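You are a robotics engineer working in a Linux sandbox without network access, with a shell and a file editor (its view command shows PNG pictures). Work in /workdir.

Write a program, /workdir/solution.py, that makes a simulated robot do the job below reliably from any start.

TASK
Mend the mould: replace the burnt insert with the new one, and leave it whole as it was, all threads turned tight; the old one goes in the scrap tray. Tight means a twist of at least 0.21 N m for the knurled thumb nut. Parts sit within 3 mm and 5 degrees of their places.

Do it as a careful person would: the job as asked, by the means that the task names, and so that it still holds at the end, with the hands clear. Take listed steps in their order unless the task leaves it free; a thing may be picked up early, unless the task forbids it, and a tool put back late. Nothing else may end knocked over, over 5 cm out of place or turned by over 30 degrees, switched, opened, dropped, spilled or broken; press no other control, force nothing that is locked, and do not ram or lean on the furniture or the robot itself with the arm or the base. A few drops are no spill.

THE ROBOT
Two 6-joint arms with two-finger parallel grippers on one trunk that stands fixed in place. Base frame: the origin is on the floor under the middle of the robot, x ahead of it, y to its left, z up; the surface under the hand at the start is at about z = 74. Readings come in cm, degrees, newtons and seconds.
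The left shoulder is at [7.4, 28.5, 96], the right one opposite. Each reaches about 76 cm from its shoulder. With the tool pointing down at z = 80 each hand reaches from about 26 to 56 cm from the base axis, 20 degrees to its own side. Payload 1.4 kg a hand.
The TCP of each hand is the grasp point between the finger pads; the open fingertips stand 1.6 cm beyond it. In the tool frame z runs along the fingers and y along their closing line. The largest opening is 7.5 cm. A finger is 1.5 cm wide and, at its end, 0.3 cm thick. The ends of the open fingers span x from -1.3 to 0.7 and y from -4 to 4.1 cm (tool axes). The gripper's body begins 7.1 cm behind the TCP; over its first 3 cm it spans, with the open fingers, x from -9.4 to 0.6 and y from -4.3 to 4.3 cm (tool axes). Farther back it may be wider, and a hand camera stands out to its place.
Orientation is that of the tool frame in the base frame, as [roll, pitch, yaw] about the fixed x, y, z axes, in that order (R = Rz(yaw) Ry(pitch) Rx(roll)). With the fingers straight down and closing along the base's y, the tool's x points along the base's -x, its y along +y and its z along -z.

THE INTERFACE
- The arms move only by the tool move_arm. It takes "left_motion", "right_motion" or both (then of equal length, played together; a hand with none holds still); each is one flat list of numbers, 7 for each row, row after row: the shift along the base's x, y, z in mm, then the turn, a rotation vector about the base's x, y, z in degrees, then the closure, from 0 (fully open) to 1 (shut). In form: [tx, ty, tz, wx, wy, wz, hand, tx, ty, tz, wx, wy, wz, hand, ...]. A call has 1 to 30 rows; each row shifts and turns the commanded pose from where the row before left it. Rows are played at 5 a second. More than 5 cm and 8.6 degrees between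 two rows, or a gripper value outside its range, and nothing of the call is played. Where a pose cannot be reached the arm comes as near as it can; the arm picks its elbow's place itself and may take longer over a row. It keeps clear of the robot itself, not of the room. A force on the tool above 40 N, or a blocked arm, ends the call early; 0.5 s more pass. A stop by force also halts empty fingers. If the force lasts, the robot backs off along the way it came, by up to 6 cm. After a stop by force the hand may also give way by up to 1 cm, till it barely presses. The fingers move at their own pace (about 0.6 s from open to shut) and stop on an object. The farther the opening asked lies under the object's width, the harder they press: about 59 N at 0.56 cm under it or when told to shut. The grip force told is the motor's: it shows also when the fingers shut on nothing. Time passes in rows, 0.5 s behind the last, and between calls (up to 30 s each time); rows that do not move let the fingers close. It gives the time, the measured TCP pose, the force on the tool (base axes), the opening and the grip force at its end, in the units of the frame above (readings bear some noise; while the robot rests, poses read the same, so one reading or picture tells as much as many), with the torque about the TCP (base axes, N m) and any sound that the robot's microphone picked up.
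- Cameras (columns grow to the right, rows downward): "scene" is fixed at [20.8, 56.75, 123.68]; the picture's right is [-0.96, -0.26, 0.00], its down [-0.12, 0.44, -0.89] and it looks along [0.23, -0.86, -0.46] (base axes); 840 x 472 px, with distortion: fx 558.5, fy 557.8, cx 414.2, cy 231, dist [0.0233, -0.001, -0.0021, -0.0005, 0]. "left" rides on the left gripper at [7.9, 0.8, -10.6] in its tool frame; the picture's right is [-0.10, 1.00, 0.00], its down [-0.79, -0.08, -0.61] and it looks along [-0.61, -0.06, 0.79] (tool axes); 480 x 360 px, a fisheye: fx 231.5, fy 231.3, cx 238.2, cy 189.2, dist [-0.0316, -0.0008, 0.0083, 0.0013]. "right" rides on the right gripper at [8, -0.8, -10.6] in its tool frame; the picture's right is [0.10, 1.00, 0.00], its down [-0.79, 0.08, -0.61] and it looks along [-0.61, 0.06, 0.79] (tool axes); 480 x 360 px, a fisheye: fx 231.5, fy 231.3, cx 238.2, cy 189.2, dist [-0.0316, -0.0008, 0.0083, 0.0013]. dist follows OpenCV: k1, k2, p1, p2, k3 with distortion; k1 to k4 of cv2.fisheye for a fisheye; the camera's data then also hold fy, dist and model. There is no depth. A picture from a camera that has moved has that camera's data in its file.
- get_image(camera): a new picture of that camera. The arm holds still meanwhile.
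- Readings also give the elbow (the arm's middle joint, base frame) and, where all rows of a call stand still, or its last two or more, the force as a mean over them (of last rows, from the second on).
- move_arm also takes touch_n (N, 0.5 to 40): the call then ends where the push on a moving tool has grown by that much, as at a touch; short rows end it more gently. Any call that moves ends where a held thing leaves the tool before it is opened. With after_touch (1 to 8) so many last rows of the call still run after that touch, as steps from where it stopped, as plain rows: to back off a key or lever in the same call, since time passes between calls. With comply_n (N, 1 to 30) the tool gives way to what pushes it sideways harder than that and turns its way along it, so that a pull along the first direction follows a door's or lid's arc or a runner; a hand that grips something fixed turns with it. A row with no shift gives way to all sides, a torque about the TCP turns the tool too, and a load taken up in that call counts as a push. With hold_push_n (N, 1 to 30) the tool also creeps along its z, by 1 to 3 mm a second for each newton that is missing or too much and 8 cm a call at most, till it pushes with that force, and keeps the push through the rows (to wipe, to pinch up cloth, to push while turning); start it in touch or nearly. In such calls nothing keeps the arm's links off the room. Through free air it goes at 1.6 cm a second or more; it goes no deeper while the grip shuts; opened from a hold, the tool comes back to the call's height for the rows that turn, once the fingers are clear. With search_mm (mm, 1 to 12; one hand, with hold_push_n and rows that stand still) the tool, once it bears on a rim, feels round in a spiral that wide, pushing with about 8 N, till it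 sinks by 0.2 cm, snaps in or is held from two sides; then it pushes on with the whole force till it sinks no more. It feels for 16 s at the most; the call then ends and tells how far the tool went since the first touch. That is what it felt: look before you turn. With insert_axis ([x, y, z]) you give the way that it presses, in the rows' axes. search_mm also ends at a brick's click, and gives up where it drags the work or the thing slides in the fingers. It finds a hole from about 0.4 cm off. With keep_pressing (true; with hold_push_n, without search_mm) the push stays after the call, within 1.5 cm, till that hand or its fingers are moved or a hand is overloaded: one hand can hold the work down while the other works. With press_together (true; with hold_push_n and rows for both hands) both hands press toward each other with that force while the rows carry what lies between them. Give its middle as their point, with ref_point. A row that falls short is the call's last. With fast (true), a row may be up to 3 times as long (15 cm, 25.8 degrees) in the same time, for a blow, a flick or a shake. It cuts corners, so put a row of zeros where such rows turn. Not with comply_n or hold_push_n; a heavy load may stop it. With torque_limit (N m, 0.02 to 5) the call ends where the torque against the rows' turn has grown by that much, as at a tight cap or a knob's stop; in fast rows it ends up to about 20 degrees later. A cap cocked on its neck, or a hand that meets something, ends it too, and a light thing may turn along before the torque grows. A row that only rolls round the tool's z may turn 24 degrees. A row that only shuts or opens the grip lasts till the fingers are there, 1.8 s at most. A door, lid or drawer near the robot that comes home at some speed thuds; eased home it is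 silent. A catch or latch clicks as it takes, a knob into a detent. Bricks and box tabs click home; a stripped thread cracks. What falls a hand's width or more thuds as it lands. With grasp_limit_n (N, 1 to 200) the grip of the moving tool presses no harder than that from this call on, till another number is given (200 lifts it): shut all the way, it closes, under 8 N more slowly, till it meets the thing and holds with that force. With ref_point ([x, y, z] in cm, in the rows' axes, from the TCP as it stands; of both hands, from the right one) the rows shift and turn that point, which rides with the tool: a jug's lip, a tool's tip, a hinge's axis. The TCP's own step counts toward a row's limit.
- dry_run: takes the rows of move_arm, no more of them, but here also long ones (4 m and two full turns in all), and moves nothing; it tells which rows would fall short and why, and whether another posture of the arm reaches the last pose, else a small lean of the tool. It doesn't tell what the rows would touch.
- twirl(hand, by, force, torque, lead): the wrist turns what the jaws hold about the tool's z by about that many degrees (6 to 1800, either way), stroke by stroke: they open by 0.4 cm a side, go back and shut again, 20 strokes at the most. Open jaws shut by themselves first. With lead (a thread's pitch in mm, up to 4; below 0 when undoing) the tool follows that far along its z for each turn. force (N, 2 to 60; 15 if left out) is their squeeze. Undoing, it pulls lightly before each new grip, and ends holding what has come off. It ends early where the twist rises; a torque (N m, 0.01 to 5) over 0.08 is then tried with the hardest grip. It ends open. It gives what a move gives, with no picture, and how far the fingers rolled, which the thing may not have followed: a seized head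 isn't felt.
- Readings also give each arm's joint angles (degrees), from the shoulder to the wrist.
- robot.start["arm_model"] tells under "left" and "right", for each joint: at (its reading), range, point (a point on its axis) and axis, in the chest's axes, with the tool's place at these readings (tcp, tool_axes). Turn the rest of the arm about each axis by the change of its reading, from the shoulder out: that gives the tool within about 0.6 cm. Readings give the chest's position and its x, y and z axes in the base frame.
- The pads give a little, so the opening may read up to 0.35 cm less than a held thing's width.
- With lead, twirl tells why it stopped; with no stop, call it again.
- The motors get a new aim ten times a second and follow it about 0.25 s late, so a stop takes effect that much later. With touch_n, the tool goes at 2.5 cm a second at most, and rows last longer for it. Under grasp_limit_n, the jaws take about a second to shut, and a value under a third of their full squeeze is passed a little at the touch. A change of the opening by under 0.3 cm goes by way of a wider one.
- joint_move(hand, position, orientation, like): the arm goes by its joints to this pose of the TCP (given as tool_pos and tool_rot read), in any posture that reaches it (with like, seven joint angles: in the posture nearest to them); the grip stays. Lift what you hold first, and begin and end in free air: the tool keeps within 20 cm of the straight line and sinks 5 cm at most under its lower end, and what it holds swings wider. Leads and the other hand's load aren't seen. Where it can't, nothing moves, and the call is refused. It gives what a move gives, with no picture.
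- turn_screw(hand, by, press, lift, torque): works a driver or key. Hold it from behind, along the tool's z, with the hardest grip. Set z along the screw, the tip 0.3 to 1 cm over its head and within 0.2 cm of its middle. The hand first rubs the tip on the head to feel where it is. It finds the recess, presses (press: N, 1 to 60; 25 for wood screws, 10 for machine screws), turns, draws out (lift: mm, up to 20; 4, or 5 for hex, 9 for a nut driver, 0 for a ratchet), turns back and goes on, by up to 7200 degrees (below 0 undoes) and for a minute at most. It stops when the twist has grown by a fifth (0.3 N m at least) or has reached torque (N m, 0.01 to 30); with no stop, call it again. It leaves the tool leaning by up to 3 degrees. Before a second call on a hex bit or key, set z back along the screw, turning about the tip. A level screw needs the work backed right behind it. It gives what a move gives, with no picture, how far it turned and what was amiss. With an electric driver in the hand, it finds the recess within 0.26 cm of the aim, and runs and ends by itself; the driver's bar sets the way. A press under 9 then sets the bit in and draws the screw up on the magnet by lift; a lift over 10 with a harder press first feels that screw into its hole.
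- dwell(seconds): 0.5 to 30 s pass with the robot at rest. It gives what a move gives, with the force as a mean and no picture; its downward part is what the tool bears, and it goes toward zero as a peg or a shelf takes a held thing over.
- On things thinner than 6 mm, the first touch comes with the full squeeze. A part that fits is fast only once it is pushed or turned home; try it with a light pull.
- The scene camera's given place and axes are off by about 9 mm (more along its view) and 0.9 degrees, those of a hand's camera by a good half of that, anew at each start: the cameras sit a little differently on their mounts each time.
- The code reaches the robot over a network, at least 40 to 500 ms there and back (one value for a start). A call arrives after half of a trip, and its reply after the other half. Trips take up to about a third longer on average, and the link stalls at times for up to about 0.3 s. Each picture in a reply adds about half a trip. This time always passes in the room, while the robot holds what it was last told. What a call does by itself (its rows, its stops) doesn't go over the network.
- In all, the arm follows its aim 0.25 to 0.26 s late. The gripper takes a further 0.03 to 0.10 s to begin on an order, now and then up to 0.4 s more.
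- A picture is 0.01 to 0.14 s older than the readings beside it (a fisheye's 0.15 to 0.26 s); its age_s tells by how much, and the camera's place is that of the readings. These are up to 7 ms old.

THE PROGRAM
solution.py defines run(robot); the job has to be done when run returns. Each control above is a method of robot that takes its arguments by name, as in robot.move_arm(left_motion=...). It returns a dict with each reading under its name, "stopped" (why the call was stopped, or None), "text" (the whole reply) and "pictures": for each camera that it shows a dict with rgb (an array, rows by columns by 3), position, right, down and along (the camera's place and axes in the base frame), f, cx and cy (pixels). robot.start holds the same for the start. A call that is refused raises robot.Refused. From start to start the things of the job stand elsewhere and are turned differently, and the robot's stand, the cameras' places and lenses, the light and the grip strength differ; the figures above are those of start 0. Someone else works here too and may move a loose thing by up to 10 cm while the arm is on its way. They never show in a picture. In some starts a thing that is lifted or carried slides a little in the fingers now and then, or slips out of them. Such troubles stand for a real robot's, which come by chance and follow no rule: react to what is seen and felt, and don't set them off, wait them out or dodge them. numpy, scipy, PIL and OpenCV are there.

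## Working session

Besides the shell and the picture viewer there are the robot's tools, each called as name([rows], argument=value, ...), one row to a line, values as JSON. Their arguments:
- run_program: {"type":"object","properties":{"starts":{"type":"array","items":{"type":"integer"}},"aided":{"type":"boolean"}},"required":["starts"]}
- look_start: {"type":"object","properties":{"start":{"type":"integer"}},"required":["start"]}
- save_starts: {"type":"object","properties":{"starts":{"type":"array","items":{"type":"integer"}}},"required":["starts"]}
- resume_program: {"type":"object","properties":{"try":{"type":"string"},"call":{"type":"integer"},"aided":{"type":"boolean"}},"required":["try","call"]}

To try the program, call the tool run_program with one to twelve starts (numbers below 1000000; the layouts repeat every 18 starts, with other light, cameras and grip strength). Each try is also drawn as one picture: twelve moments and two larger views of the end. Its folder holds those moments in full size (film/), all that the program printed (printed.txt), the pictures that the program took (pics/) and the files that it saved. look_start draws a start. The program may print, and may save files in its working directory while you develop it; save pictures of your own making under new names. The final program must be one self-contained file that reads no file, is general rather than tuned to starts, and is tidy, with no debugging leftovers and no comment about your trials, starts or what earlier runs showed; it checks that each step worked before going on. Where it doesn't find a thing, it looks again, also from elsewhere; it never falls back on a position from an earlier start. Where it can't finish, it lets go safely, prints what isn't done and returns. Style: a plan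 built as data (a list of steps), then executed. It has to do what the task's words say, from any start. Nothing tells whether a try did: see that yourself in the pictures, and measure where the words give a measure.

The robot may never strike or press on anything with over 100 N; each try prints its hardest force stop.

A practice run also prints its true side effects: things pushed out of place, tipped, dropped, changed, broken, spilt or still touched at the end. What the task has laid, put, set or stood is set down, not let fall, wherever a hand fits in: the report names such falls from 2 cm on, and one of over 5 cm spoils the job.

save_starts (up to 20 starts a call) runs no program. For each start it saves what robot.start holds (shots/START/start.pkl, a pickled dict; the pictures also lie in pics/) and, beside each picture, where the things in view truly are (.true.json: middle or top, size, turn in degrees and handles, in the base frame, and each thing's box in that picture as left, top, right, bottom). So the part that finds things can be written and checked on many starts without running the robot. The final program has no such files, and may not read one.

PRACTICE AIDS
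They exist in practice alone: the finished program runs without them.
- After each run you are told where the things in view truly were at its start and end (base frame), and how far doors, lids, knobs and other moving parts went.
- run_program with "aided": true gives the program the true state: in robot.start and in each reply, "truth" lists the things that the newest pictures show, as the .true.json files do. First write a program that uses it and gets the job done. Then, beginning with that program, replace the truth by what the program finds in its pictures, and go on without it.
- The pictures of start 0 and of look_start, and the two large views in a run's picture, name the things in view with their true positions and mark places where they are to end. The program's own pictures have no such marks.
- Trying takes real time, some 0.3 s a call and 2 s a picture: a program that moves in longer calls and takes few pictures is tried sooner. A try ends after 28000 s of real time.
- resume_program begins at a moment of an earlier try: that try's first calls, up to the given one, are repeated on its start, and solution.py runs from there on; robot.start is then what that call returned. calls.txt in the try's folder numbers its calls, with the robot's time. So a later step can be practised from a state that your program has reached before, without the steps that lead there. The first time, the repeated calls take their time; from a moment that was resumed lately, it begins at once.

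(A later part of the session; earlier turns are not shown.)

```bash
cd /workdir/dev; cat src/60_moves.py
```

```text
# ---------------------------------------------------------------- handling

Leg = namedtuple("Leg", "cost arm source grip goal")
Swing = namedtuple("Swing", "arm grip low high")
HOVER, PLAY, SQUEEZE, PRESS = 3.2, 1.5, 0.8, 0.75


class Worker:
    """Looks at the bench, and moves things on it with either arm."""

    def __init__(self, robot):
        self.link = Link(robot)
        self.arms = [Arm(self.link, side) for side in ("right", "left")]
        self.scene = Scene()

    # ---- looking

    def look(self, arm):
        """Take a picture and learn from it: the arm's true pose, its hold, the table, loose things."""
        scene, view = self.scene, arm.view()
        if arm.load:
            view.hold_seen = scene.measure_hold(view, arm)
            arm.load.pose = arm.tool @ arm.hold
        if scene.mould.pose is None:
            fit = scene.find_mould(view)
            if fit:
                place = fit.pose[:3, 3] + 0.0
                level = shift(*arm.tool[:3, 3]) @ pose(axes=(spin(heading(fit.pose)) @ inverse(fit.pose))[:3, :3])
                place = apply(level, place - arm.tool[:3, 3])
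                scene.set_mould(shift(place[0], place[1], TABLE_Z) @ spin(heading(fit.pose)))
        else:
            fit = scene.sight_mould(view)
        view.sure = fit is not None
        if fit:
            tool = scene.mould.pose @ inverse(fit.pose) @ arm.tool
            lever = np.eye(6)
            lever[:3, 3:] = np.cross(np.eye(3), tool[:3, 3] - scene.mould.pose[:3, 3]).T * RAD
            arm.misreading.learn(arm.joints, gap(arm.reading, tool), 4 * lever @ fit.spread @ lever.T)
            view.eye = arm.tool @ arm.mount
            if arm.load:
                arm.load.pose = arm.tool @ arm.hold
            if scene.burnt.home is None:
                scene.spot_burnt(view)
        if len(arm.misreading.seen) > 0:
            scene.keep_track(view, arm.load)
            scene.map_table(view, arm.load)
        return view

    def tour(self, arm, enough):
        """Look from above at the arm's side of the bench till enough() holds."""
        self.make_way(arm)
        arm.play([FULL_OPENING])
        for x, y, yaw, tilt in ((44, 12, 20, 8), (34, 8, 15, -5), (28, 30, 0, -12), (42, 44, 0, 0), (52, 28, 0, 15)):
            self.travel(arm, shift(x, y * arm.outward, TABLE_Z + 22) @ hand_down(-yaw * arm.outward, tilt))
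            self.look(arm)
            if enough():
                return True
        return False

    def find(self, thing):
        if thing.pose is None and not any(self.tour(arm, lambda: thing.pose is not None) for arm in self.arms):
            raise Trouble(f"the {thing.name} is nowhere to be seen")

    # ---- moving the arms

    def travel(self, arm, goal):
        """Go to a pose on a way that keeps the hand and its load above everything."""
        start = arm.tool
        yaws = [arm.chain.bearing(frame) + arm.chain.roll(frame) for frame in (start, goal)]
        first, last = (spin(-yaw)[:3, :3] @ frame[:3, :3] for yaw, frame in zip(yaws, (start, goal)))
        tilting, way = rotvec(last @ first.T), goal[:3, 3] - start[:3, 3]
        count = int(max(norm(way) / 1.0, (abs(yaws[1] - yaws[0]) + norm(tilting)) / 2.5, 1))
        share = np.linspace(0, 1, count + 1)[:, None]
        path = shift(*(start[:3, 3] + share * way).T) @ spin(yaws[0] + share[:, 0] * (yaws[1] - yaws[0])) @ pose(
            axes=rot(share * tilting) @ first)
        points = hand_points(arm.opening)
        if arm.load:
            points = np.vstack([points, apply(arm.hold, arm.load.shape.points)])
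        if self.scene.bare.any():
            room = self.scene.heights([arm.load], 1.5, 3.5).headroom(apply(path, points))
            top = min((path[:, 2, 3] - room).max() + 1.6, TABLE_Z + 22)
            path[:, 2, 3] = np.maximum(path[:, 2, 3], top)
        aims = arm.aims([*path[:-1:2 if arm.load else 3], path[-1], goal])
        arm.move(aims, 2.2 if arm.load else 3.5)

    def rise(self, arm, height, pace=1.0):
        arm.move([shift(z=height) @ arm.aim], pace)

    def rest(self, arm):
        goal = shift(27, 34 * arm.outward, TABLE_Z + 24) @ hand_down()
        if norm(gap(arm.tool, goal)[:3]) > 4:
            self.travel(arm, goal)

    def make_way(self, arm):
        for other in self.arms:
            if other is not arm:
                self.rest(other)

    # ---- choosing hands, grips and places

    def effort(self, arm, thing, frames, grips):
        """How awkward each grip is with the thing at each frame; infinite where it cannot be done."""
        tools = combined(frames, grips)
        effort = np.full(len(tools), np.inf)
        heights = self.scene.heights([thing], 0.25)
        room = heights.headroom(apply(tools, hand_points(thing.shape.width + PLAY)))
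        free = np.flatnonzero((room > 0.1) & (lean(tools) > 120))
        if len(free):
            slack = np.minimum(arm.slack(tools[free]), arm.slack(shift(z=HOVER + 1) @ tools[free]) + 1)
            tilt = -np.degrees(np.arcsin(tools[free, 2, 0]))
            effort[free] = np.where(slack > 3, np.maximum(16 - slack, 0) + 0.15 * np.abs(tilt - 8), np.inf)
        return effort.reshape(-1, len(grips))

    def parking(self, thing, near, yaws, count=40):
        """Bare places on the table for a thing, with the cost of each: roomy and near is best."""
        places = shift(*grid(np.arange(26, 60, 2), np.arange(-50, 41, 2)).T, TABLE_Z)
        frames = combined(places, spin(np.array(yaws, float)))
        room = self.scene.heights([thing], 0).elbowroom(apply(frames, thing.shape.points))
        cost = 0.25 * norm(frames[:, :2, 3] - near[:2, 3]) + 2.5 * np.maximum(4.5 - room, 0)
        order = [i for i in np.argsort(cost) if room[i] > 1.2][:count * len(yaws)]
        return frames[order], cost[order]

    def route(self, thing, goals, costs=0.0, arms=None, grips=None):
        """The next leg that takes a thing to one of the goals: straight there, or else to a place on
        the table from which another hand or grip can go on."""
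        shape = thing.shape
        arms, grips = arms or self.arms, shape.grips if grips is None else grips
        sources, turned = thing.pose @ shape.alike, 0.05 * np.abs(heading(shape.alike))

        def best_leg(arms, grips, goals, costs):
            best = Leg(np.inf, None, None, None, None)
            for arm in arms:
                taking = self.effort(arm, thing, sources, grips) + turned[:, None]
                usable = np.flatnonzero(np.isfinite(taking).any(0))
                if len(usable) and len(goals):
                    total = taking.min(0)[usable] + self.effort(arm, thing, goals, grips[usable]) + costs[:, None]
                    goal, grip = np.unravel_index(total.argmin(), total.shape)
                    if total[goal, grip] < best.cost:
                        source = sources[taking[:, usable[grip]].argmin()]
                        best = Leg(total[goal, grip], arm, source, grips[usable[grip]], goals[goal])
            return best

        goals = np.reshape(goals, (-1, 4, 4))
        leg = best_leg(arms, grips, goals, np.zeros(len(goals)) + costs)
        if leg.cost < np.inf:
            return leg, True
        stops, costs = self.parking(thing, (thing.pose + goals[0]) / 2, np.arange(0, 360, 30), 60)
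        costs = costs + np.min([(self.effort(arm, thing, stops, grips) + self.effort(arm, thing, goals, grips).min(0))
                                .min(1) for arm in arms], 0)
        leg = best_leg(self.arms, shape.grips, stops, costs)
        if leg.cost == np.inf:
            raise Trouble(f"no hand can move the {thing.name} from where it is")
        return leg, False

    # ---- taking and putting

    def approach(self, arm, thing, grip):
        """Bring the open fingers round a thing, looking at it from just above first."""
        self.make_way(arm)
        arm.play([thing.shape.width + PLAY])
        planned = thing.pose
        self.travel(arm, shift(z=HOVER) @ planned @ grip)
        for attempt in range(5):
            if attempt:
                arm.settle(shift(z=HOVER) @ thing.pose @ grip)
            view = self.look(arm)
            if not thing.fitted:
                if not self.scene.locate(view, thing):
                    thing.pose = None
                    raise Trouble(f"the {thing.name} is not where it was")
                alike = thing.pose @ thing.shape.alike
                if thing.shape is NUT:
                    alike = thing.pose @ spin(heading(inverse(thing.pose) @ planned))[None]
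                change = gap(planned, alike)
                thing.pose, change = alike[norm(change[:, 3:]).argmin()], change[norm(change[:, 3:]).argmin()]
                if norm(change[:3]) > 2.5 or norm(change[3:]) > 15:
                    raise Trouble(f"the {thing.name} has been moved")
            miss = gap(arm.tool, shift(z=HOVER) @ thing.pose @ grip)
            if attempt and norm(miss[:2]) < 0.18 and norm(miss[3:]) < 1.0:
                break
        down = arm.aims(shift(z=np.linspace(HOVER, 0, 9)) @ thing.pose @ grip)
        arm.move([*down, *arm.circling(down[-1], 0.25, 8)], 0.6)
        miss = gap(arm.tool, thing.pose @ grip)
        if norm(miss[:3]) > 0.6:
            raise Trouble(f"the fingers met something on the way down to the {thing.name}")

    def clasp(self, arm, thing, squeeze=SQUEEZE):
        arm.move([thing.shape.width - squeeze])
        if abs(arm.width + 0.05 - thing.shape.width) > 0.33:
            raise Trouble(f"the fingers did not close on the {thing.name}")

    def lift(self, arm, thing, grip, height):
        """Draw the clasped thing straight up. False, and back down, if it stays where it is."""
        start, level = arm.aim, arm.reading[2, 3]
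        arm.carry(thing, grip)
        up = arm.aims(shift(z=np.linspace(0, height, 7)) @ thing.pose @ grip)
        arm.move([*arm.circling(up, 0.15, 6), *arm.circling(up[-1], 0.2, 4)], 0.8)
        if arm.reading[2, 3] - level < 0.4 * height:
            arm.move([start], 0.8)
            arm.carry(None)
            return False
        thing.fitted = False
        self.look(arm)
        return True

    def take(self, arm, thing, grip):
        self.approach(arm, thing, grip)
        self.clasp(arm, thing)
        if not self.lift(arm, thing, grip, 3.6 if thing.fitted else 2.6):
            raise Trouble(f"the {thing.name} does not come up")

    def lower(self, arm, goal, level):
        """Lower the load till it bears, which it should do level cm above its pose goal.
        Tells how high it stays."""
        height = arm.height_over(goal)
        for _ in range(8):
            level = min(level, height) - 0.55
            aims = arm.aims(shift(z=np.linspace(height, level, 7)) @ goal @ inverse(arm.hold), 0.15)
            arm.move(arm.circling(aims, 0.2, 6), 0.8)
            height = arm.height_over(goal)
            if height > level + 0.28:
                return height
            level = max(height - 0.6, 0)
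        raise Trouble(f"nothing bears the {arm.load.name}")

    def wiggle(self, arm, goal, radius):
        """Press the load on where it bears, circling, and follow it down if it sinks."""
        height = arm.height_over(goal)
        aim = arm.aims(shift(z=height) @ goal @ inverse(arm.hold), PRESS)
        arm.move(arm.circling(aim, radius, int(30 * radius), 6), 0.8)
        if 0.2 < arm.height_over(goal) < height - 0.25:
            self.lower(arm, goal, arm.height_over(goal) - 0.3)

    def open_up(self, arm, opening):
        """Stop pressing, open the fingers and draw them straight up."""
        arm.carry(None)
        arm.move([arm.reading, opening, shift(z=HOVER) @ arm.reading], 1.0)

    def let_go(self, arm):
        arm.load.pose = arm.tool @ arm.hold
        self.open_up(arm, arm.load.shape.width + PLAY)
        return self.look(arm)

    def set_down(self, arm, goal):
        """Stand the load on the table or in the tray."""
        thing, on_table = arm.load, abs(goal[2, 3] - TABLE_Z) < 1e-6
        self.travel(arm, shift(z=4.5) @ goal @ inverse(arm.hold))
        view = self.look(arm)
        if on_table and not self.scene.vacant(view, thing, goal):
            raise Trouble(f"the place for the {thing.name} is taken")
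        arm.move(arm.aims(shift(z=np.array([3, 2, 1])) @ goal @ inverse(arm.hold), 0.15), 0.8)
        if self.lower(arm, goal, 0) > 1.0:
            self.rise(arm, 2.0)
            raise Trouble(f"something is in the way under the {thing.name}")
        self.scene.locate(self.let_go(arm), thing)

    def hover(self, arm, goal):
        """Hold the load at a pose, checked with the camera."""
        for _ in range(4):
            arm.settle(goal @ inverse(arm.hold))
            view = self.look(arm)
            miss = gap(arm.load.pose, goal)
            if norm(miss[:2]) < 0.13 and abs(miss[2]) < 0.25 and norm(miss[3:]) < 0.8:
                break
        if not (view.sure and view.hold_seen):
            raise Trouble(f"the {arm.load.name} cannot be seen well enough in the fingers")

    def seated(self, arm, goal, entry):
        view = self.look(arm)
        miss = gap(goal, arm.load.pose)
        return view.sure and view.hold_seen and norm(miss[:2]) < 0.25 and miss[2] < 0.13 + 0.06 * entry

    def seat(self, arm, goal, entry):
        """Work the load into its place; entry is how much higher it stays if it misses that.
        Each miss corrects the aim, and later tries feel round about."""
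        thing, correction = arm.load, np.zeros(2)
        self.travel(arm, shift(z=entry + 1.8) @ goal @ inverse(arm.hold))
        self.look(arm)
        for aside in [(0, 0)] * 3 + list(circle((0, 0, 0), 0.16, 5)[:, :2]):
            target = shift(*aside) @ goal
            self.hover(arm, shift(z=entry + 0.55) @ target)
            self.lower(arm, shift(*correction) @ target, entry)
            if self.seated(arm, goal, entry):
                return
            correction = np.clip(correction + 0.6 * gap(thing.pose, target)[:2], -0.4, 0.4)
            for radius in (0.45, 0.7, 0.55):
                self.wiggle(arm, target, radius)
                if self.seated(arm, goal, entry):
                    return
            arm.move(arm.aims(shift(z=entry + 0.9) @ target @ inverse(arm.hold)), 0.6)
        raise Trouble(f"the {thing.name} does not go into its place")

    def fetch(self, thing, goals, costs=0.0, arms=None, grips=None):
        """Get a thing into a hand that can take it to one of the goals. Gives that leg."""
        for _ in range(4):
            self.find(thing)
            leg, direct = self.route(thing, goals, costs, arms, grips)
            thing.pose = leg.source
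            self.take(leg.arm, thing, leg.grip)
            if direct:
                return leg
            self.set_down(leg.arm, leg.goal)
        raise Trouble(f"the {thing.name} cannot be brought within reach")

    def park(self, arm):
        """Stand the load on a bare place nearby."""
        thing = arm.load
        yaws = heading(arm.tool @ arm.hold) + span(90, 15)
        for count in (40, 400):
            frames, costs = self.parking(thing, arm.tool, yaws, count)
            costs = costs + self.effort(arm, thing, frames, inverse(arm.hold)[None])[:, 0]
            if np.isfinite(costs).any():
                costs += 0.02 * np.abs(wrap(heading(frames) - yaws.mean()))
                return self.set_down(arm, frames[costs.argmin()])
        raise Trouble(f"there is no room for the {thing.name}")

    def recover(self):
        """After a trouble: set down what is held, open the fingers and get them clear."""
        for arm in self.arms:
            if arm.load and not arm.load.fitted:
                self.park(arm)
                continue
            if arm.load:
                arm.play(arm.aims(arm.load.pose @ inverse(arm.hold)), 0.6)
            if arm.tool[2, 3] < TABLE_Z + 9.5:
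                self.open_up(arm, arm.width + 1.0 if arm.opening < arm.width - 0.2 else arm.opening)
```

```bash
cd /workdir/dev; cat src/70_job.py; cat src/x_dev.py 2>/dev/null || cat x_dev.py
```

```text
# ---------------------------------------------------------------- the job

LIGHT_SQUEEZE, RUNNING_TWIST, FIRM_TWIST, TIGHT_TWIST = 0.4, 0.19, 0.33, 0.45


class Mender(Worker):
    """The steps of the job. Each looks at how things stand, so it can be run again after a trouble,
    and raises Trouble unless it has seen that it worked."""

    def __init__(self, robot):
        super().__init__(robot)
        self.swings = {}

    def survey(self):
        scene = self.scene
        for arm in self.arms[::-1]:
            self.rest(arm)
        for arm in self.arms:
            for y, tilt in ((34, -15), (24, -20), (40, -8)):
                self.travel(arm, shift(27, y * arm.outward, TABLE_Z + 18) @ hand_down(0, tilt))
                if arm.calibrate():
                    break
            self.rest(arm)
        for arm in self.arms:
            self.tour(arm, lambda: False)
        for thing in (scene.mould, scene.burnt, scene.spare, scene.tray):
            self.find(thing)

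    def swing_for(self, nut):
        """The hand and grip that give the longest strokes round a nut's stud, and their ends."""
        if nut in self.swings:
            return self.swings[nut]
        home, yaws, best = self.scene.mould.pose @ nut.home, span(180, 5), (0, None)
        for arm in self.arms:
            middle = arm.chain.bearing(home) - heading(home)
            frames = home @ spin(middle + yaws)
            free = np.isfinite(self.effort(arm, nut, shift(z=0.8) @ frames, NUT.grips))
            for grip, usable in zip(NUT.grips, free.T):
                runs = [list(run) for ok, run in itertools.groupby(range(len(yaws)), lambda i: usable[i]) if ok]
                low, high = yaws[max(runs, key=len)][[0, -1]] + (5, -5) if runs else (0, 0)
                low, high = max(low, (low + high) / 2 - 100), min(high, (low + high) / 2 + 100)
                merit = high - low - (180 - lean(grip)) - 0.3 * norm(home[:2, 3] - arm.chain.points[0, :2])
                if merit > best[0]:
                    best = merit, Swing(arm, grip, middle + low, middle + high)
        if best[1] is None:
            raise Trouble(f"no hand can turn the {nut.name}")
        self.swings[nut] = best[1]
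        return best[1]

    def on_stud(self, nut, yaw, rise):
        return self.scene.mould.pose @ nut.home @ shift(z=rise) @ spin(yaw)

    def stroke(self, nut, swing, start, end, rise, press=0.0, lead=PITCH):
        """The aims of a stroke round the stud, which rises by lead for each turn."""
        yaws = np.linspace(start, end, int(abs(end - start) / 15) + 2)
        return swing.arm.aims(self.on_stud(nut, yaws, rise + (yaws - start) / 360 * lead) @ swing.grip, press)

    def yaw_on_stud(self, nut, swing):
        middle = (swing.low + swing.high) / 2
        return middle + heading(inverse(self.on_stud(nut, middle, 0)) @ swing.arm.tool @ inverse(swing.grip))

    def study(self, nut, swing, yaws):
        """Look at the mould from along the stroke, so that the hand will keep to the stud's axis.
        Gives the views."""
        views = []
        for yaw in yaws:
            self.travel(swing.arm, self.on_stud(nut, yaw, HOVER + THREAD_LENGTH) @ swing.grip)
            views.append(self.look(swing.arm))
        return views

    def check_nut(self, nut, swing, start, end):
        """How high the nut stands on its stud, as seen from along the stroke."""
        views = self.study(nut, swing, (start, (start + end) / 2, end))
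        steps = [step for step in (self.scene.measure_rise(view, nut) for view in views) if step is not None]
        if not steps:
            nut.pose, nut.fitted = None, False
            raise Trouble(f"the {nut.name} is not seen on its stud")
        rise = np.median(steps, 0)[2]
        self.scene.put_home(nut, rise)
        return rise

    def reach_for(self, nut, swing, start, end):
        """Bring the fingers round a nut on its stud, at the start of a stroke. Gives its rise."""
        self.make_way(swing.arm)
        swing.arm.move([NUT.width + PLAY])
        rise = max(self.check_nut(nut, swing, end, start), 0)
        nut.pose = self.on_stud(nut, start, rise)
        self.approach(swing.arm, nut, swing.grip)
        return rise

    def swing_back(self, nut, swing, start, end, rise):
        arm, back = swing.arm, self.stroke(nut, swing, start, end, rise, lead=0)
        arm.move([back[0], NUT.width + 1.1, *back[1:], *arm.circling(back[-1], 0.25, 4)], 1.5, 17, fast=True)

    def learn_bias(self, nut, swing):
        """Note how far off the camera sees the clasped nut while the stud holds it in its true place."""
        truly, nut.fitted = nut.pose, False
        swing.arm.carry(nut, swing.grip)
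        view = self.look(swing.arm)
        if view.sure and view.hold_seen:
            nut.bias = np.clip(gap(truly, nut.pose)[:3], -0.25, 0.25)
        swing.arm.carry(None)
        nut.pose, nut.fitted = truly, True

    def unscrew(self, name):
        nut = self.scene.named(name)
        self.find(nut)
        if not nut.fitted:
            return
        arm, grip, low, high = swing = self.swing_for(nut)
        rise = self.reach_for(nut, swing, low, high)
        rise *= rise > 0.2
        for count in range(int(10 * 360 / (high - low))):
            self.clasp(arm, nut)
            arm.move(self.stroke(nut, swing, low, high, rise, -0.15), 1.0, 16, fast=True)
            rise = min(rise + (high - low) / 360 * PITCH, THREAD_LENGTH)
            nut.pose = self.on_stud(nut, high, rise)
            if count == 1 and rise < 0.2:
                self.learn_bias(nut, swing)
            if rise > THREAD_LENGTH - 0.08 and self.lift(arm, nut, grip, 2.4):
                return self.park(arm)
            self.swing_back(nut, swing, high, low, rise)
            if count == 0:
                self.look(arm)
        raise Trouble(f"the {nut.name} does not come off")

    def lay_aside(self, name):
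        thing = self.scene.named(name)
        if not thing.fitted:
            return self.find(thing)
        frames, costs = self.parking(thing, thing.pose, heading(thing.pose) + span(60, 15))
        leg = self.fetch(thing, frames, costs + 0.05 * np.abs(wrap(heading(frames) - heading(thing.pose))))
        self.set_down(leg.arm, leg.goal)

    def scrap(self, name):
        thing, tray = self.scene.named(name), self.scene.tray

        def in_tray():
            place = apply(inverse(tray.pose) @ thing.pose, thing.shape.middle)
            return np.abs(place[:2]).max() < 4.7 and place[2] < 3.3

        def places():
            x, y, yaw = grid(span(2, 1), span(2, 1), np.arange(0, 360, 15)).T
            inside = np.abs(apply(shift(x, y) @ spin(yaw), thing.shape.points)[..., :2]).max((1, 2)) < 4.5
            return (tray.pose @ shift(x, y, 0.4) @ spin(yaw))[inside], 1.5 * np.hypot(x, y)[inside]

        self.find(tray)
        self.find(thing)
        if not in_tray():
            leg = self.fetch(thing, *places())
            self.travel(leg.arm, shift(z=7) @ leg.goal @ inverse(leg.arm.hold))
            if not self.scene.locate(self.look(leg.arm), tray):
                raise Trouble("the scrap tray is not where it was")
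            frames, costs = places()
            costs = costs + self.effort(leg.arm, thing, frames, inverse(leg.arm.hold)[None])[:, 0]
            costs += 0.05 * np.abs(wrap(heading(frames) - heading(leg.goal)))
            if not np.isfinite(costs).any():
                raise Trouble("the scrap tray is out of this hand's reach")
            self.set_down(leg.arm, frames[costs.argmin()])
        if thing.pose is None or tray.pose is None or not in_tray():
            raise Trouble(f"the {thing.name} is not in the tray")

    def fit(self, name, entry):
        scene, thing = self.scene, self.scene.named(name)
        self.find(thing)
        if not scene.at_home(thing):
            leg = self.fetch(thing, scene.mould.pose @ thing.home)
            self.seat(leg.arm, leg.goal, entry)
            if not scene.locate_in_mould(self.let_go(leg.arm), thing):
                thing.pose = None
            if thing.pose is None or not scene.at_home(thing):
                raise Trouble(f"the {thing.name} does not sit in its place")
        scene.put_home(thing)

    def start_nut(self, nut, swing):
        """Set a loose nut on its stud and give it a first stroke. It is let go only if it stays on."""
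        arm, grip, low, high = swing
        self.fetch(nut, self.on_stud(nut, high, THREAD_LENGTH), arms=[arm], grips=grip[None])
        self.study(nut, swing, (low, (low + high) / 2))
        goal = shift(*nut.bias) @ self.on_stud(nut, high, THREAD_LENGTH)
        self.seat(arm, goal, STUD_TIP_Z - NUT_Z - THREAD_LENGTH)
        held = swing._replace(grip=inverse(self.on_stud(nut, high, THREAD_LENGTH)) @ goal @ inverse(arm.hold))
        arm.move(self.stroke(nut, held, high, low, THREAD_LENGTH, PRESS, 0), 1.0, 16, fast=True)
        self.look(arm)
        miss = gap(self.on_stud(nut, low, THREAD_LENGTH), nut.pose)
        if norm(miss[:2]) > 0.4 or not -0.5 < miss[2] < 0.3:
            raise Trouble(f"the {nut.name} has left its stud")
        arm.carry(None)
        self.scene.put_home(nut, THREAD_LENGTH)
        self.swing_back(nut, swing, low, high, THREAD_LENGTH)

    def tighten(self, nut, swing, rise):
        """Turn on in small steps with the hardest grip. True once the twist is that of a tight nut,
        or is firm and grows no more because the fingers slip."""
        arm, twists = swing.arm, []
        self.clasp(arm, nut)
        for yaw in np.arange(swing.high - 6, swing.high - 73, -6):
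            aim = arm.aims(self.on_stud(nut, yaw, rise) @ swing.grip)[0]
            arm.move([aim] * 4)
            twists.append(arm.twist)
            if twists[-1] > TIGHT_TWIST or len(twists) > 3 and min(twists[-4:]) > FIRM_TWIST:
                print(f"The {nut.name} is turned with {twists[-1]:.2f} N m.")
                self.open_up(arm, NUT.width + PLAY)
                return True
        self.swing_back(nut, swing, yaw, swing.high, rise)
        return False

    def screw_on(self, name):
        nut = self.scene.named(name)
        self.find(nut)
        arm, _, low, high = swing = self.swing_for(nut)
        if nut.fitted:
            rise = self.reach_for(nut, swing, high, low)
        else:
            self.start_nut(nut, swing)
            rise = THREAD_LENGTH
        for _ in range(int(10 * 360 / (high - low))):
            self.clasp(arm, nut, LIGHT_SQUEEZE)
            press = PRESS if rise > THREAD_LENGTH - 0.2 else 0.1
            arm.move(self.stroke(nut, swing, high, low, rise, press), 1.0, 16, fast=True)
            rise, twist = max(rise - (high - low) / 360 * PITCH, 0.1), arm.twist
            self.swing_back(nut, swing, low, high, rise)
            if twist > RUNNING_TWIST and self.tighten(nut, swing, rise):
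                if self.check_nut(nut, swing, high, low) < 0.22:
                    return
                self.unscrew(name)
                raise Trouble(f"the {nut.name} jammed on its way down")
        raise Trouble(f"the {nut.name} does not get tight")

    def withdraw(self):
        self.recover()
        for arm in self.arms:
            self.rest(arm)


Step = namedtuple("Step", "aim action arguments")
PLAN = [
    Step("find the mould, the new insert and the tray", Mender.survey, ()),
    Step("take off the right nut", Mender.unscrew, ("right nut",)),
    Step("take off the left nut", Mender.unscrew, ("left nut",)),
    Step("lift off the clamp bar", Mender.lay_aside, ("clamp bar",)),
    Step("put the burnt insert in the scrap tray", Mender.scrap, ("burnt insert",)),
    Step("fit the new insert", Mender.fit, ("new insert", BLOCK_Z - SEAT_Z)),
    Step("put the clamp bar back", Mender.fit, ("clamp bar", STUD_TIP_Z - BAR_Z)),
    Step("screw the left nut tight", Mender.screw_on, ("left nut",)),
    Step("screw the right nut tight", Mender.screw_on, ("right nut",)),
    Step("take the hands away", Mender.withdraw, ()),
]
ATTEMPTS = 6


def carry_out(mender, step):
    for attempt in range(ATTEMPTS):
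        try:
            if attempt:
                mender.recover()
            step.action(mender, *step.arguments)
            return True
        except Trouble as trouble:
            print(f"Trying to {step.aim}: {trouble}.")
    return False


def run(robot):
    mender = Mender(robot)
    for number, step in enumerate(PLAN):
        if not carry_out(mender, step):
            carry_out(mender, PLAN[-1])
            print("Not done: " + "; ".join(left.aim for left in PLAN[number:-1] or PLAN[-1:]) + ".")
            return
    print("The mould is mended.")
# ---- development only: tracing, logging, resuming
import pickle,time,json,os,traceback,copy
np.set_printoptions(precision=2,suppress=True,linewidth=220)
DEV=dict(log=[],truth={},m=None,f=None,depth=0,n=0)
def tr(*a):
    m=DEV['m']
    if DEV['f']: print(f"{m.link.reply['time_s']:6.1f} c{DEV['n']}",'  '*DEV['depth']+' '.join(str(x) for x in a),file=DEV['f'],flush=True)
def dev_truth(thing):
    names={'right nut':'knurled thumb nut','left nut':'knurled thumb nut','new insert':'insert'}
    c=[t for t in DEV['truth'] if t['name']==names.get(thing.name,thing.name)]
    if not c or thing.pose is None: return ''
    sc=DEV['m'].scene; back=DEV.get('M',np.eye(4))@inverse(sc.mould.pose) if 'M' in DEV else np.eye(4)
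    p=apply(back@thing.pose,thing.shape.middle); t=min(c,key=lambda t:norm(p-t['centre']))
    return f"[{thing.name} true {t['centre']} yaw {t['yaw']} tilt {t['tilt']} est-true {p-t['centre']} lean {lean(thing.pose):.1f}]"
_call=Link.call
def _logged(self,control,**k):
    o=_call(self,control,**k); DEV['log'].append((control,k,{a:b for a,b in o.items() if a!='pictures'})); DEV['n']+=1
    if o.get('truth'): DEV['truth']=o['truth']
    ex=[l for l in o['text'].split('\n') if l and not l.startswith(('stops so far','left_','right_','chest','time_s','left joints','right joints','picture'))] if control!='get_image' else []
    if ex: tr('  !!',ex)
    return o
Link.call=_logged
def traced(cls,name,after=None,before=None):
    f=getattr(cls,name)
    def g(self,*a,**k):
        if before: tr(name,before(self,*a,**k)); DEV['depth']+=1
        try: r=f(self,*a,**k)
        finally:
            if before: DEV['depth']-=1
        if after:
            s=after(self,r,*a,**k)
            if s: tr(name,'->',s)
        return r
    setattr(cls,name,g)
def fs(f): return 'None' if f is None else f"{f.share:.2f}/{f.count}"
def pz(T): return f"{T[:3,3]} yaw {heading(T):.0f} tilt {-np.degrees(np.arcsin(T[2,0])):.0f}"
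for n in('sight_mould','find_mould'):
    def keep(s,r,*a): DEV['fit']=r
    traced(Scene,n,keep)
def _bf(s,r,view,thing,*a): DEV['bf']=DEV.get('bf','')+f" {thing.name}:{fs(r)}"
traced(Scene,'best_fit',_bf)
_look=Worker.look
def look(self,arm):
    T,h=arm.tool,arm.hold; DEV['bf']=''; t=time.process_time(); v=_look(self,arm)
    DEV.setdefault('views',{})[DEV['n']]=(v.eye,[(x.name,x.pose) for x in self.scene.things()])
    tr('look',arm.side[0],pz(arm.tool),fs(DEV.get('fit')),gap(T,arm.tool),*(['hold',v.hold_seen,gap(h,arm.hold),dev_truth(arm.load)] if arm.load else []),DEV['bf'],f"{time.process_time()-t:.1f}s"); DEV['bf']=''
    return v
Worker.look=look
def _loc(s,r,view,thing):
    b,DEV['bf']=DEV['bf'],''
    return f"{r} {b} {dev_truth(thing)}" if r or b else ''
traced(Scene,'locate',_loc)
traced(Scene,'measure_rise',lambda s,r,view,thing:f"{r} {DEV['bf']} {dev_truth(thing)}")
traced(Arm,'settle',lambda s,r,goal,*a:f"miss {gap(s.tool,goal)} lead {s.lead}")
traced(Arm,'calibrate',lambda s,r:f"{r} {s.mount[:3,3]}")
traced(Worker,'route',lambda s,r,thing,*a:f"{thing.name} {r[0].arm.side} cost {r[0].cost:.1f} direct {r[1]} from {pz(r[0].source@r[0].grip)} to {pz(r[0].goal@r[0].grip)}")
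traced(Mender,'learn_bias',lambda s,r,nut,sw:f"{nut.bias}")
traced(Mender,'tighten',lambda s,r,nut,*a:f"{r} {dev_truth(nut)}",lambda s,*a:'')
traced(Worker,'seated',lambda s,r,arm,goal,*a:f"{r} {gap(goal,arm.load.pose)}")
traced(Worker,'wiggle',lambda s,r,arm,goal,*a:f"{a} {gap(goal,arm.tool@arm.hold)}")
traced(Worker,'lower',lambda s,r,arm,goal,*a:f"{np.array(a)} {r:.2f} off {gap(goal,arm.tool@arm.hold)} F {arm.read('contact_force')}")
traced(Worker,'lift',lambda s,r,arm,thing,*a:f"{r} {dev_truth(thing)}")
traced(Worker,'clasp',lambda s,r,arm,thing,*a:f"w {arm.width} {arm.read('grip_force')}N {dev_truth(thing)}")
traced(Worker,'approach',lambda s,r,arm,thing,grip:f"miss {gap(arm.tool,thing.pose@grip)}",lambda s,arm,thing,grip:thing.name)
traced(Worker,'set_down',None,lambda s,arm,goal:f"{arm.load.name} {pz(goal)}")
traced(Worker,'seat',None,lambda s,arm,*a:arm.load.name)
traced(Worker,'recover',None,lambda s:'')
traced(Mender,'swing_for',lambda s,r,nut:f"{r.arm.side} tilt {180-lean(r.grip):.0f} {r.low:.0f}..{r.high:.0f}")
def _play(s,r,aims,*a,**k):
    if (k.get('fast') or len(aims)==4) and s.read('grip_force')>5: return f"lag {gap(s.reading,s.aim)} yaw {heading(s.tool):.0f} z {s.reading[2,3]:.2f} F {s.read('contact_force')} T {s.twist:.2f} w {s.width}"
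traced(Arm,'play',_play)
_init=Trouble.__init__
def _tinit(s,*a): _init(s,*a); tr('TROUBLE',*a)
Trouble.__init__=_tinit
def dev_state(m):
    sc=m.scene
    return dict(things={k:([(t.pose,t.fitted,t.home,t.bias) for t in v] if isinstance(v,list) else (v.pose,v.fitted,v.home,v.bias)) for k,v in vars(sc).items() if k!='bare'},bare=sc.bare.copy(),
        arms=[(a.mount,a.aim,a.lead,a.opening,list(a.misreading.seen)) for a in m.arms],M=DEV.get('M'),swings={k.name:(v.arm.side,*v[1:]) for k,v in m.swings.items()})
def dev_restore(m,s):
    sc=m.scene; sc.bare=s['bare']; del sc.inserts[len(s['things']['inserts']):]
    m.swings={sc.named(k):Swing(m.arms[v[0]=='left'],*v[1:]) for k,v in s['swings'].items()}
    if s.get('M') is not None: DEV['M']=s['M']
    for k,v in s['things'].items():
        for t,x in zip(getattr(sc,k),v) if isinstance(v,list) else [(getattr(sc,k),v)]: t.pose,t.fitted,t.home,t.bias=x
    for a,(a.mount,a.aim,a.lead,a.opening,seen) in ((a,x) for a,x in zip(m.arms,s['arms'])):
        if seen: a.misreading.seen=seen[:-1]; a.misreading.learn(*seen[-1])
class Proxy:
    def __init__(s,r,start): s.r=r; s.start=start; s.Refused=r.Refused
    def __getattr__(s,n): return getattr(s.r,n)
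def run(robot):
    first,last,start=0,len(PLAN),robot.start; states={}
    cfg=json.load(open('/workdir/dev/cfg.json')); last=cfg.get('last',last)
    if robot.start['time_s']>0:
        start,old=pickle.load(open(f"/workdir/runs/{cfg['from']}/states.pkl",'rb'))
        first=min(old,key=lambda k:abs(old[k][1]-robot.start['time_s'])); m=Mender(Proxy(robot,start)); m.link.reply=robot.start; dev_restore(m,old[first][2]); DEV['n']=old[first][0]
    else:
        m=Mender(robot)
        b=[t for t in start.get('truth',[]) if t['name']=='clamp bar']
        if b: DEV['M']=shift(*b[0]['centre'][:2],74)
    DEV['m']=m; DEV['f']=open('trace.txt','w')
    try:
        for i in range(first,last):
            states[i]=(DEV['n'],m.link.reply['time_s'],dev_state(m)); tr('STEP',i,PLAN[i].aim)
            if not carry_out(m,PLAN[i]): print('FAILED at',PLAN[i].aim); carry_out(m,PLAN[-1]); break
        else: states[last]=(DEV['n'],m.link.reply['time_s'],dev_state(m)); print('done')
    except Exception: tr(traceback.format_exc()); print(traceback.format_exc()[-400:])
    finally:
        pickle.dump((start,states),open('states.pkl','wb')); pickle.dump((start,DEV['log']),open('log.pkl','wb')); pickle.dump(DEV.get('views'),open('views.pkl','wb'))
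```

```bash
cd /workdir/dev; cat tv.sh; ./tv.sh 013_start114 185 245 230
```

```text
#!/bin/bash
# tv.sh RUN FROMCALL TOCALL [width]: compact trace
awk -v a=$2 -v b=$3 '{c=substr($2,2)+0; if(c>=a&&c<=b)print}' /workdir/runs/$1/trace.txt | sed -E 's/ +/ /g; s/\[ /[/g; s/ \]/]/g; s/(^|[ [-])0\./\1./g; s/ [0-9.]+s$//; s/\[(left nut|right nut|new insert|burnt insert|clamp bar|scrap tray) true/[T/; s/^ ?[0-9.]+ //' | cut -c1-${4:-200}
c185 lower -> [0] .12 off [-.26 .05 .12 .02 .33 -.23] F [-1.5 -.1 1.9]
c187 look l [38.91 20.18 80.98] yaw 71 tilt 14 None [. . . . . .]
c187 locate -> True burnt insert:0.97/34 [T [38.7, 20.5, 76.4] yaw -18.0 tilt 0 est-true [.02 .25 -.11] lean .8]
c187 STEP 5 fit the new insert
c187 route -> new insert right cost 13.8 direct True from [51.85 -24.68 78.01] yaw -112 tilt 2 to [43.92 -1.41 80.04] yaw -2 tilt 2
c187 approach new insert
c191 look r [51.96 -24.64 81.31] yaw -112 tilt 2 None [. . . . . .]
c191 locate -> True new insert:0.85/53 [T [52.1, -25.7, 76.0] yaw 160.0 tilt 0 est-true [.06 -.12 -.24] lean .8]
c192 settle -> miss [.03 -. -.04 .07 -.06 -.25] lead [.02 -. -.02 .03 -.03 -.13]
c193 look r [51.9 -24.81 81.04] yaw -111 tilt 3 None [. . . . . .]
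c193 locate -> True new insert:0.90/54 [T [52.1, -25.7, 76.0] yaw 160.0 tilt 0 est-true [.13 -.24 -.21] lean .8]
c194 approach -> miss [-.1 -.1 -.11 -.08 .06 .19]
c195 clasp -> w 3.19 52.4N [T [52.2, -25.7, 76.0] yaw 161.0 tilt 0 est-true [.03 -.24 -.21] lean .8]
c197 look r [52.04 -24.88 80.21] yaw -111 tilt 3 None [. . . . . .] hold True [-.02 . -.05 -.14 -.09 .11] [T [52.2, -25.8, 78.2] yaw 161.0 tilt 0 est-true [.06 -.18 -.08] lean 1.1]
c197 lift -> True [T [52.2, -25.8, 78.2] yaw 161.0 tilt 0 est-true [.06 -.18 -.08] lean 1.1]
c197 seat new insert
c199 look r [44.09 -1.52 84.11] yaw -2 tilt 3 .96/360 [.02 -.16 -.17 -.3 -.17 .04] hold True [. .04 -. .17 .03 -.05] [T [44.6, -2.1, 82.1] yaw -90.0 tilt 0 est-true [.08 .03 -.09] lean .7]
c200 settle -> miss [-.08 -.01 .08 -.21 .03 .04] lead [-.04 -. .04 -.1 .01 .02]
c201 look r [43.98 -1.31 82.65] yaw -2 tilt 2 .96/344 [.06 .14 .08 .19 -.21 .1] hold True [. -.02 -.01 .25 -.02 -.1] [T [44.4, -1.9, 80.6] yaw -90.0 tilt 1 est-true [.14 .06 -.04] lean .3]
c204 settle -> miss [-.06 -.09 -.06 -.14 .26 .05] lead [-.16 -.17 -.02 -.37 .4 .04]
c205 look r [43.9 -1.47 82.64] yaw -2 tilt 2 .96/352 [. -.11 -.07 -.06 .16 -.08] hold True [. . -. . -. -.01] [T [44.4, -2.0, 80.6] yaw -90.0 tilt 1 est-true [.06 -.01 -.05] lean .1]
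c208 lower -> [2.] -.05 off [.17 -.07 -.05 -.02 -.18 .09] F [2.1 .5 -3.6]
c209 look r [43.93 -1.48 80.05] yaw -1 tilt 2 .95/335 [-.06 .05 . -.01 .03 .1] hold True [-.84 -.07 -.35 .31 -11.3 .06] [T [44.4, -2.0, 78.0] yaw -90.0 tilt 1 est-true [.53 -.08 .3] lean 11.5]
c209 seated -> False [.93 -.11 .34 -.65 -11.44 .06]
c210 !! ['stopped in row 13 (right hand): the force on the tool passed its limit at 112 N (the readings are from after the stop); the commanded pose is now the measured one']
c210 TROUBLE the right arm stopped in row 13 (right hand): the force on the tool passed its limit at 112 N (the readings are from after the stop); the commanded pose is now the measured one
c210 recover 
c210 set_down new insert [34. -26. 74.] yaw 2 tilt -0
c211 !! ['stopped in row 4 (right hand): the held thing left the tool; the commanded pose is now the measured one']
c211 TROUBLE the new insert slipped out of the fingers
c211 recover 
c212 !! ['right hand out of reach, approached as far as the arm can: row 5 (row 5: joint 4 at its end (1 is at the shoulder); short by .9 cm and .0 degrees)']
c212 TROUBLE the right arm could not reach its goal
c212 recover 
c215 locate -> False new insert:0.00/0 
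c215 measure_rise -> [-.02 -.01 .05 .78 -.27 .32] new insert:0.95/36 
c215 look r [41.27 -13.08 91.92] yaw 20 tilt -0 .97/342 [-.77 -.21 -.73 -.63 1.36 .23] new insert:0.95/36
c215 STEP 6 put the clamp bar back
c215 route -> clamp bar right cost 1.0 direct True from [32.09 -4.22 77.73] yaw 88 tilt 8 to [47.68 -1.78 82.04] yaw 88 tilt 8
c215 approach clamp bar
c218 look r [30.94 -5.4 79.65] yaw 88 tilt 3 .94/396 [.1 -.12 .17 -.04 -.05 -.04]
c218 locate -> True clamp bar:0.98/81 [T [32.0, -4.9, 76.0] yaw -90.0 tilt 0 est-true [-.01 -. -.01] lean .0]
c221 settle -> miss [.28 -.07 1.61 4.08 1.78 .09] lead [1. .96 1. 1. 1. .69]
c222 look r [31.74 -4.08 79.27] yaw 89 tilt 4 .96/374 [-.07 .09 -.08 -.05 .09 .19]
c222 locate -> True clamp bar:0.81/74 [T [32.0, -4.9, 76.0] yaw -90.0 tilt 0 est-true [. .04 -.01] lean .1]
c225 settle -> miss [.32 -.07 1.53 4. 1.55 .11] lead [1. .89 1. 1. 1. .68]
c226 look r [31.79 -4.18 79.43] yaw 88 tilt 4 .96/381 [.01 -.06 -. .01 .05 -.03]
c226 locate -> True clamp bar:0.82/75 [T [32.0, -4.9, 76.0] yaw -90.0 tilt 0 est-true [-.01 .04 -.02] lean .1]
c229 settle -> miss [.28 .01 1.59 4. 1.59 .19] lead [1. .92 1. 1. 1. .69]
c230 look r [31.81 -4.16 79.38] yaw 88 tilt 4 .96/279 [-.02 .05 .01 -.02 -.15 .07]
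c230 locate -> True clamp bar:0.83/76 [T [32.0, -4.9, 76.0] yaw -90.0 tilt 0 est-true [.01 .09 -.04] lean .1]
c233 settle -> miss [.39 -.11 1.52 4.06 1.38 -.17] lead [1. .92 1. 1. 1. .58]
c234 look r [31.78 -4.09 79.4] yaw 89 tilt 4 .96/375 [.05 -.05 -.02 .1 .09 -.15]
c234 locate -> True clamp bar:0.82/75 [T [32.0, -4.9, 76.0] yaw -90.0 tilt 0 est-true [-.01 .05 -.01] lean .1]
c235 TROUBLE the fingers met something on the way down to the clamp bar
c235 recover 
c236 route -> clamp bar right cost .9 direct True from [32.09 -4.19 77.76] yaw 88 tilt 8 to [47.68 -1.78 82.04] yaw 88 tilt 8
c236 approach clamp bar
c239 look r [30.8 -5.08 78.5] yaw 88 tilt 3 .92/355 [-.05 .06 -.03 -.11 -.05 .13]
c239 locate -> True clamp bar:0.90/84 [T [31.2, -5.0, 76.0] yaw -90.0 tilt 0 est-true [.06 -. -.02] lean .1]
c242 settle -> miss [.48 .26 1.57 4.14 1.27 .26] lead [1. .76 1. 1. 1. .59]
c243 look r [30.85 -4.58 79.35] yaw 88 tilt 4 .95/371 [-.02 -. -.02 -.03 .06 -.09]
c243 locate -> True clamp bar:0.89/83 [T [31.0, -5.0, 76.0] yaw -91.0 tilt 0 est-true [.03 -.04 -.01] lean .0]
```

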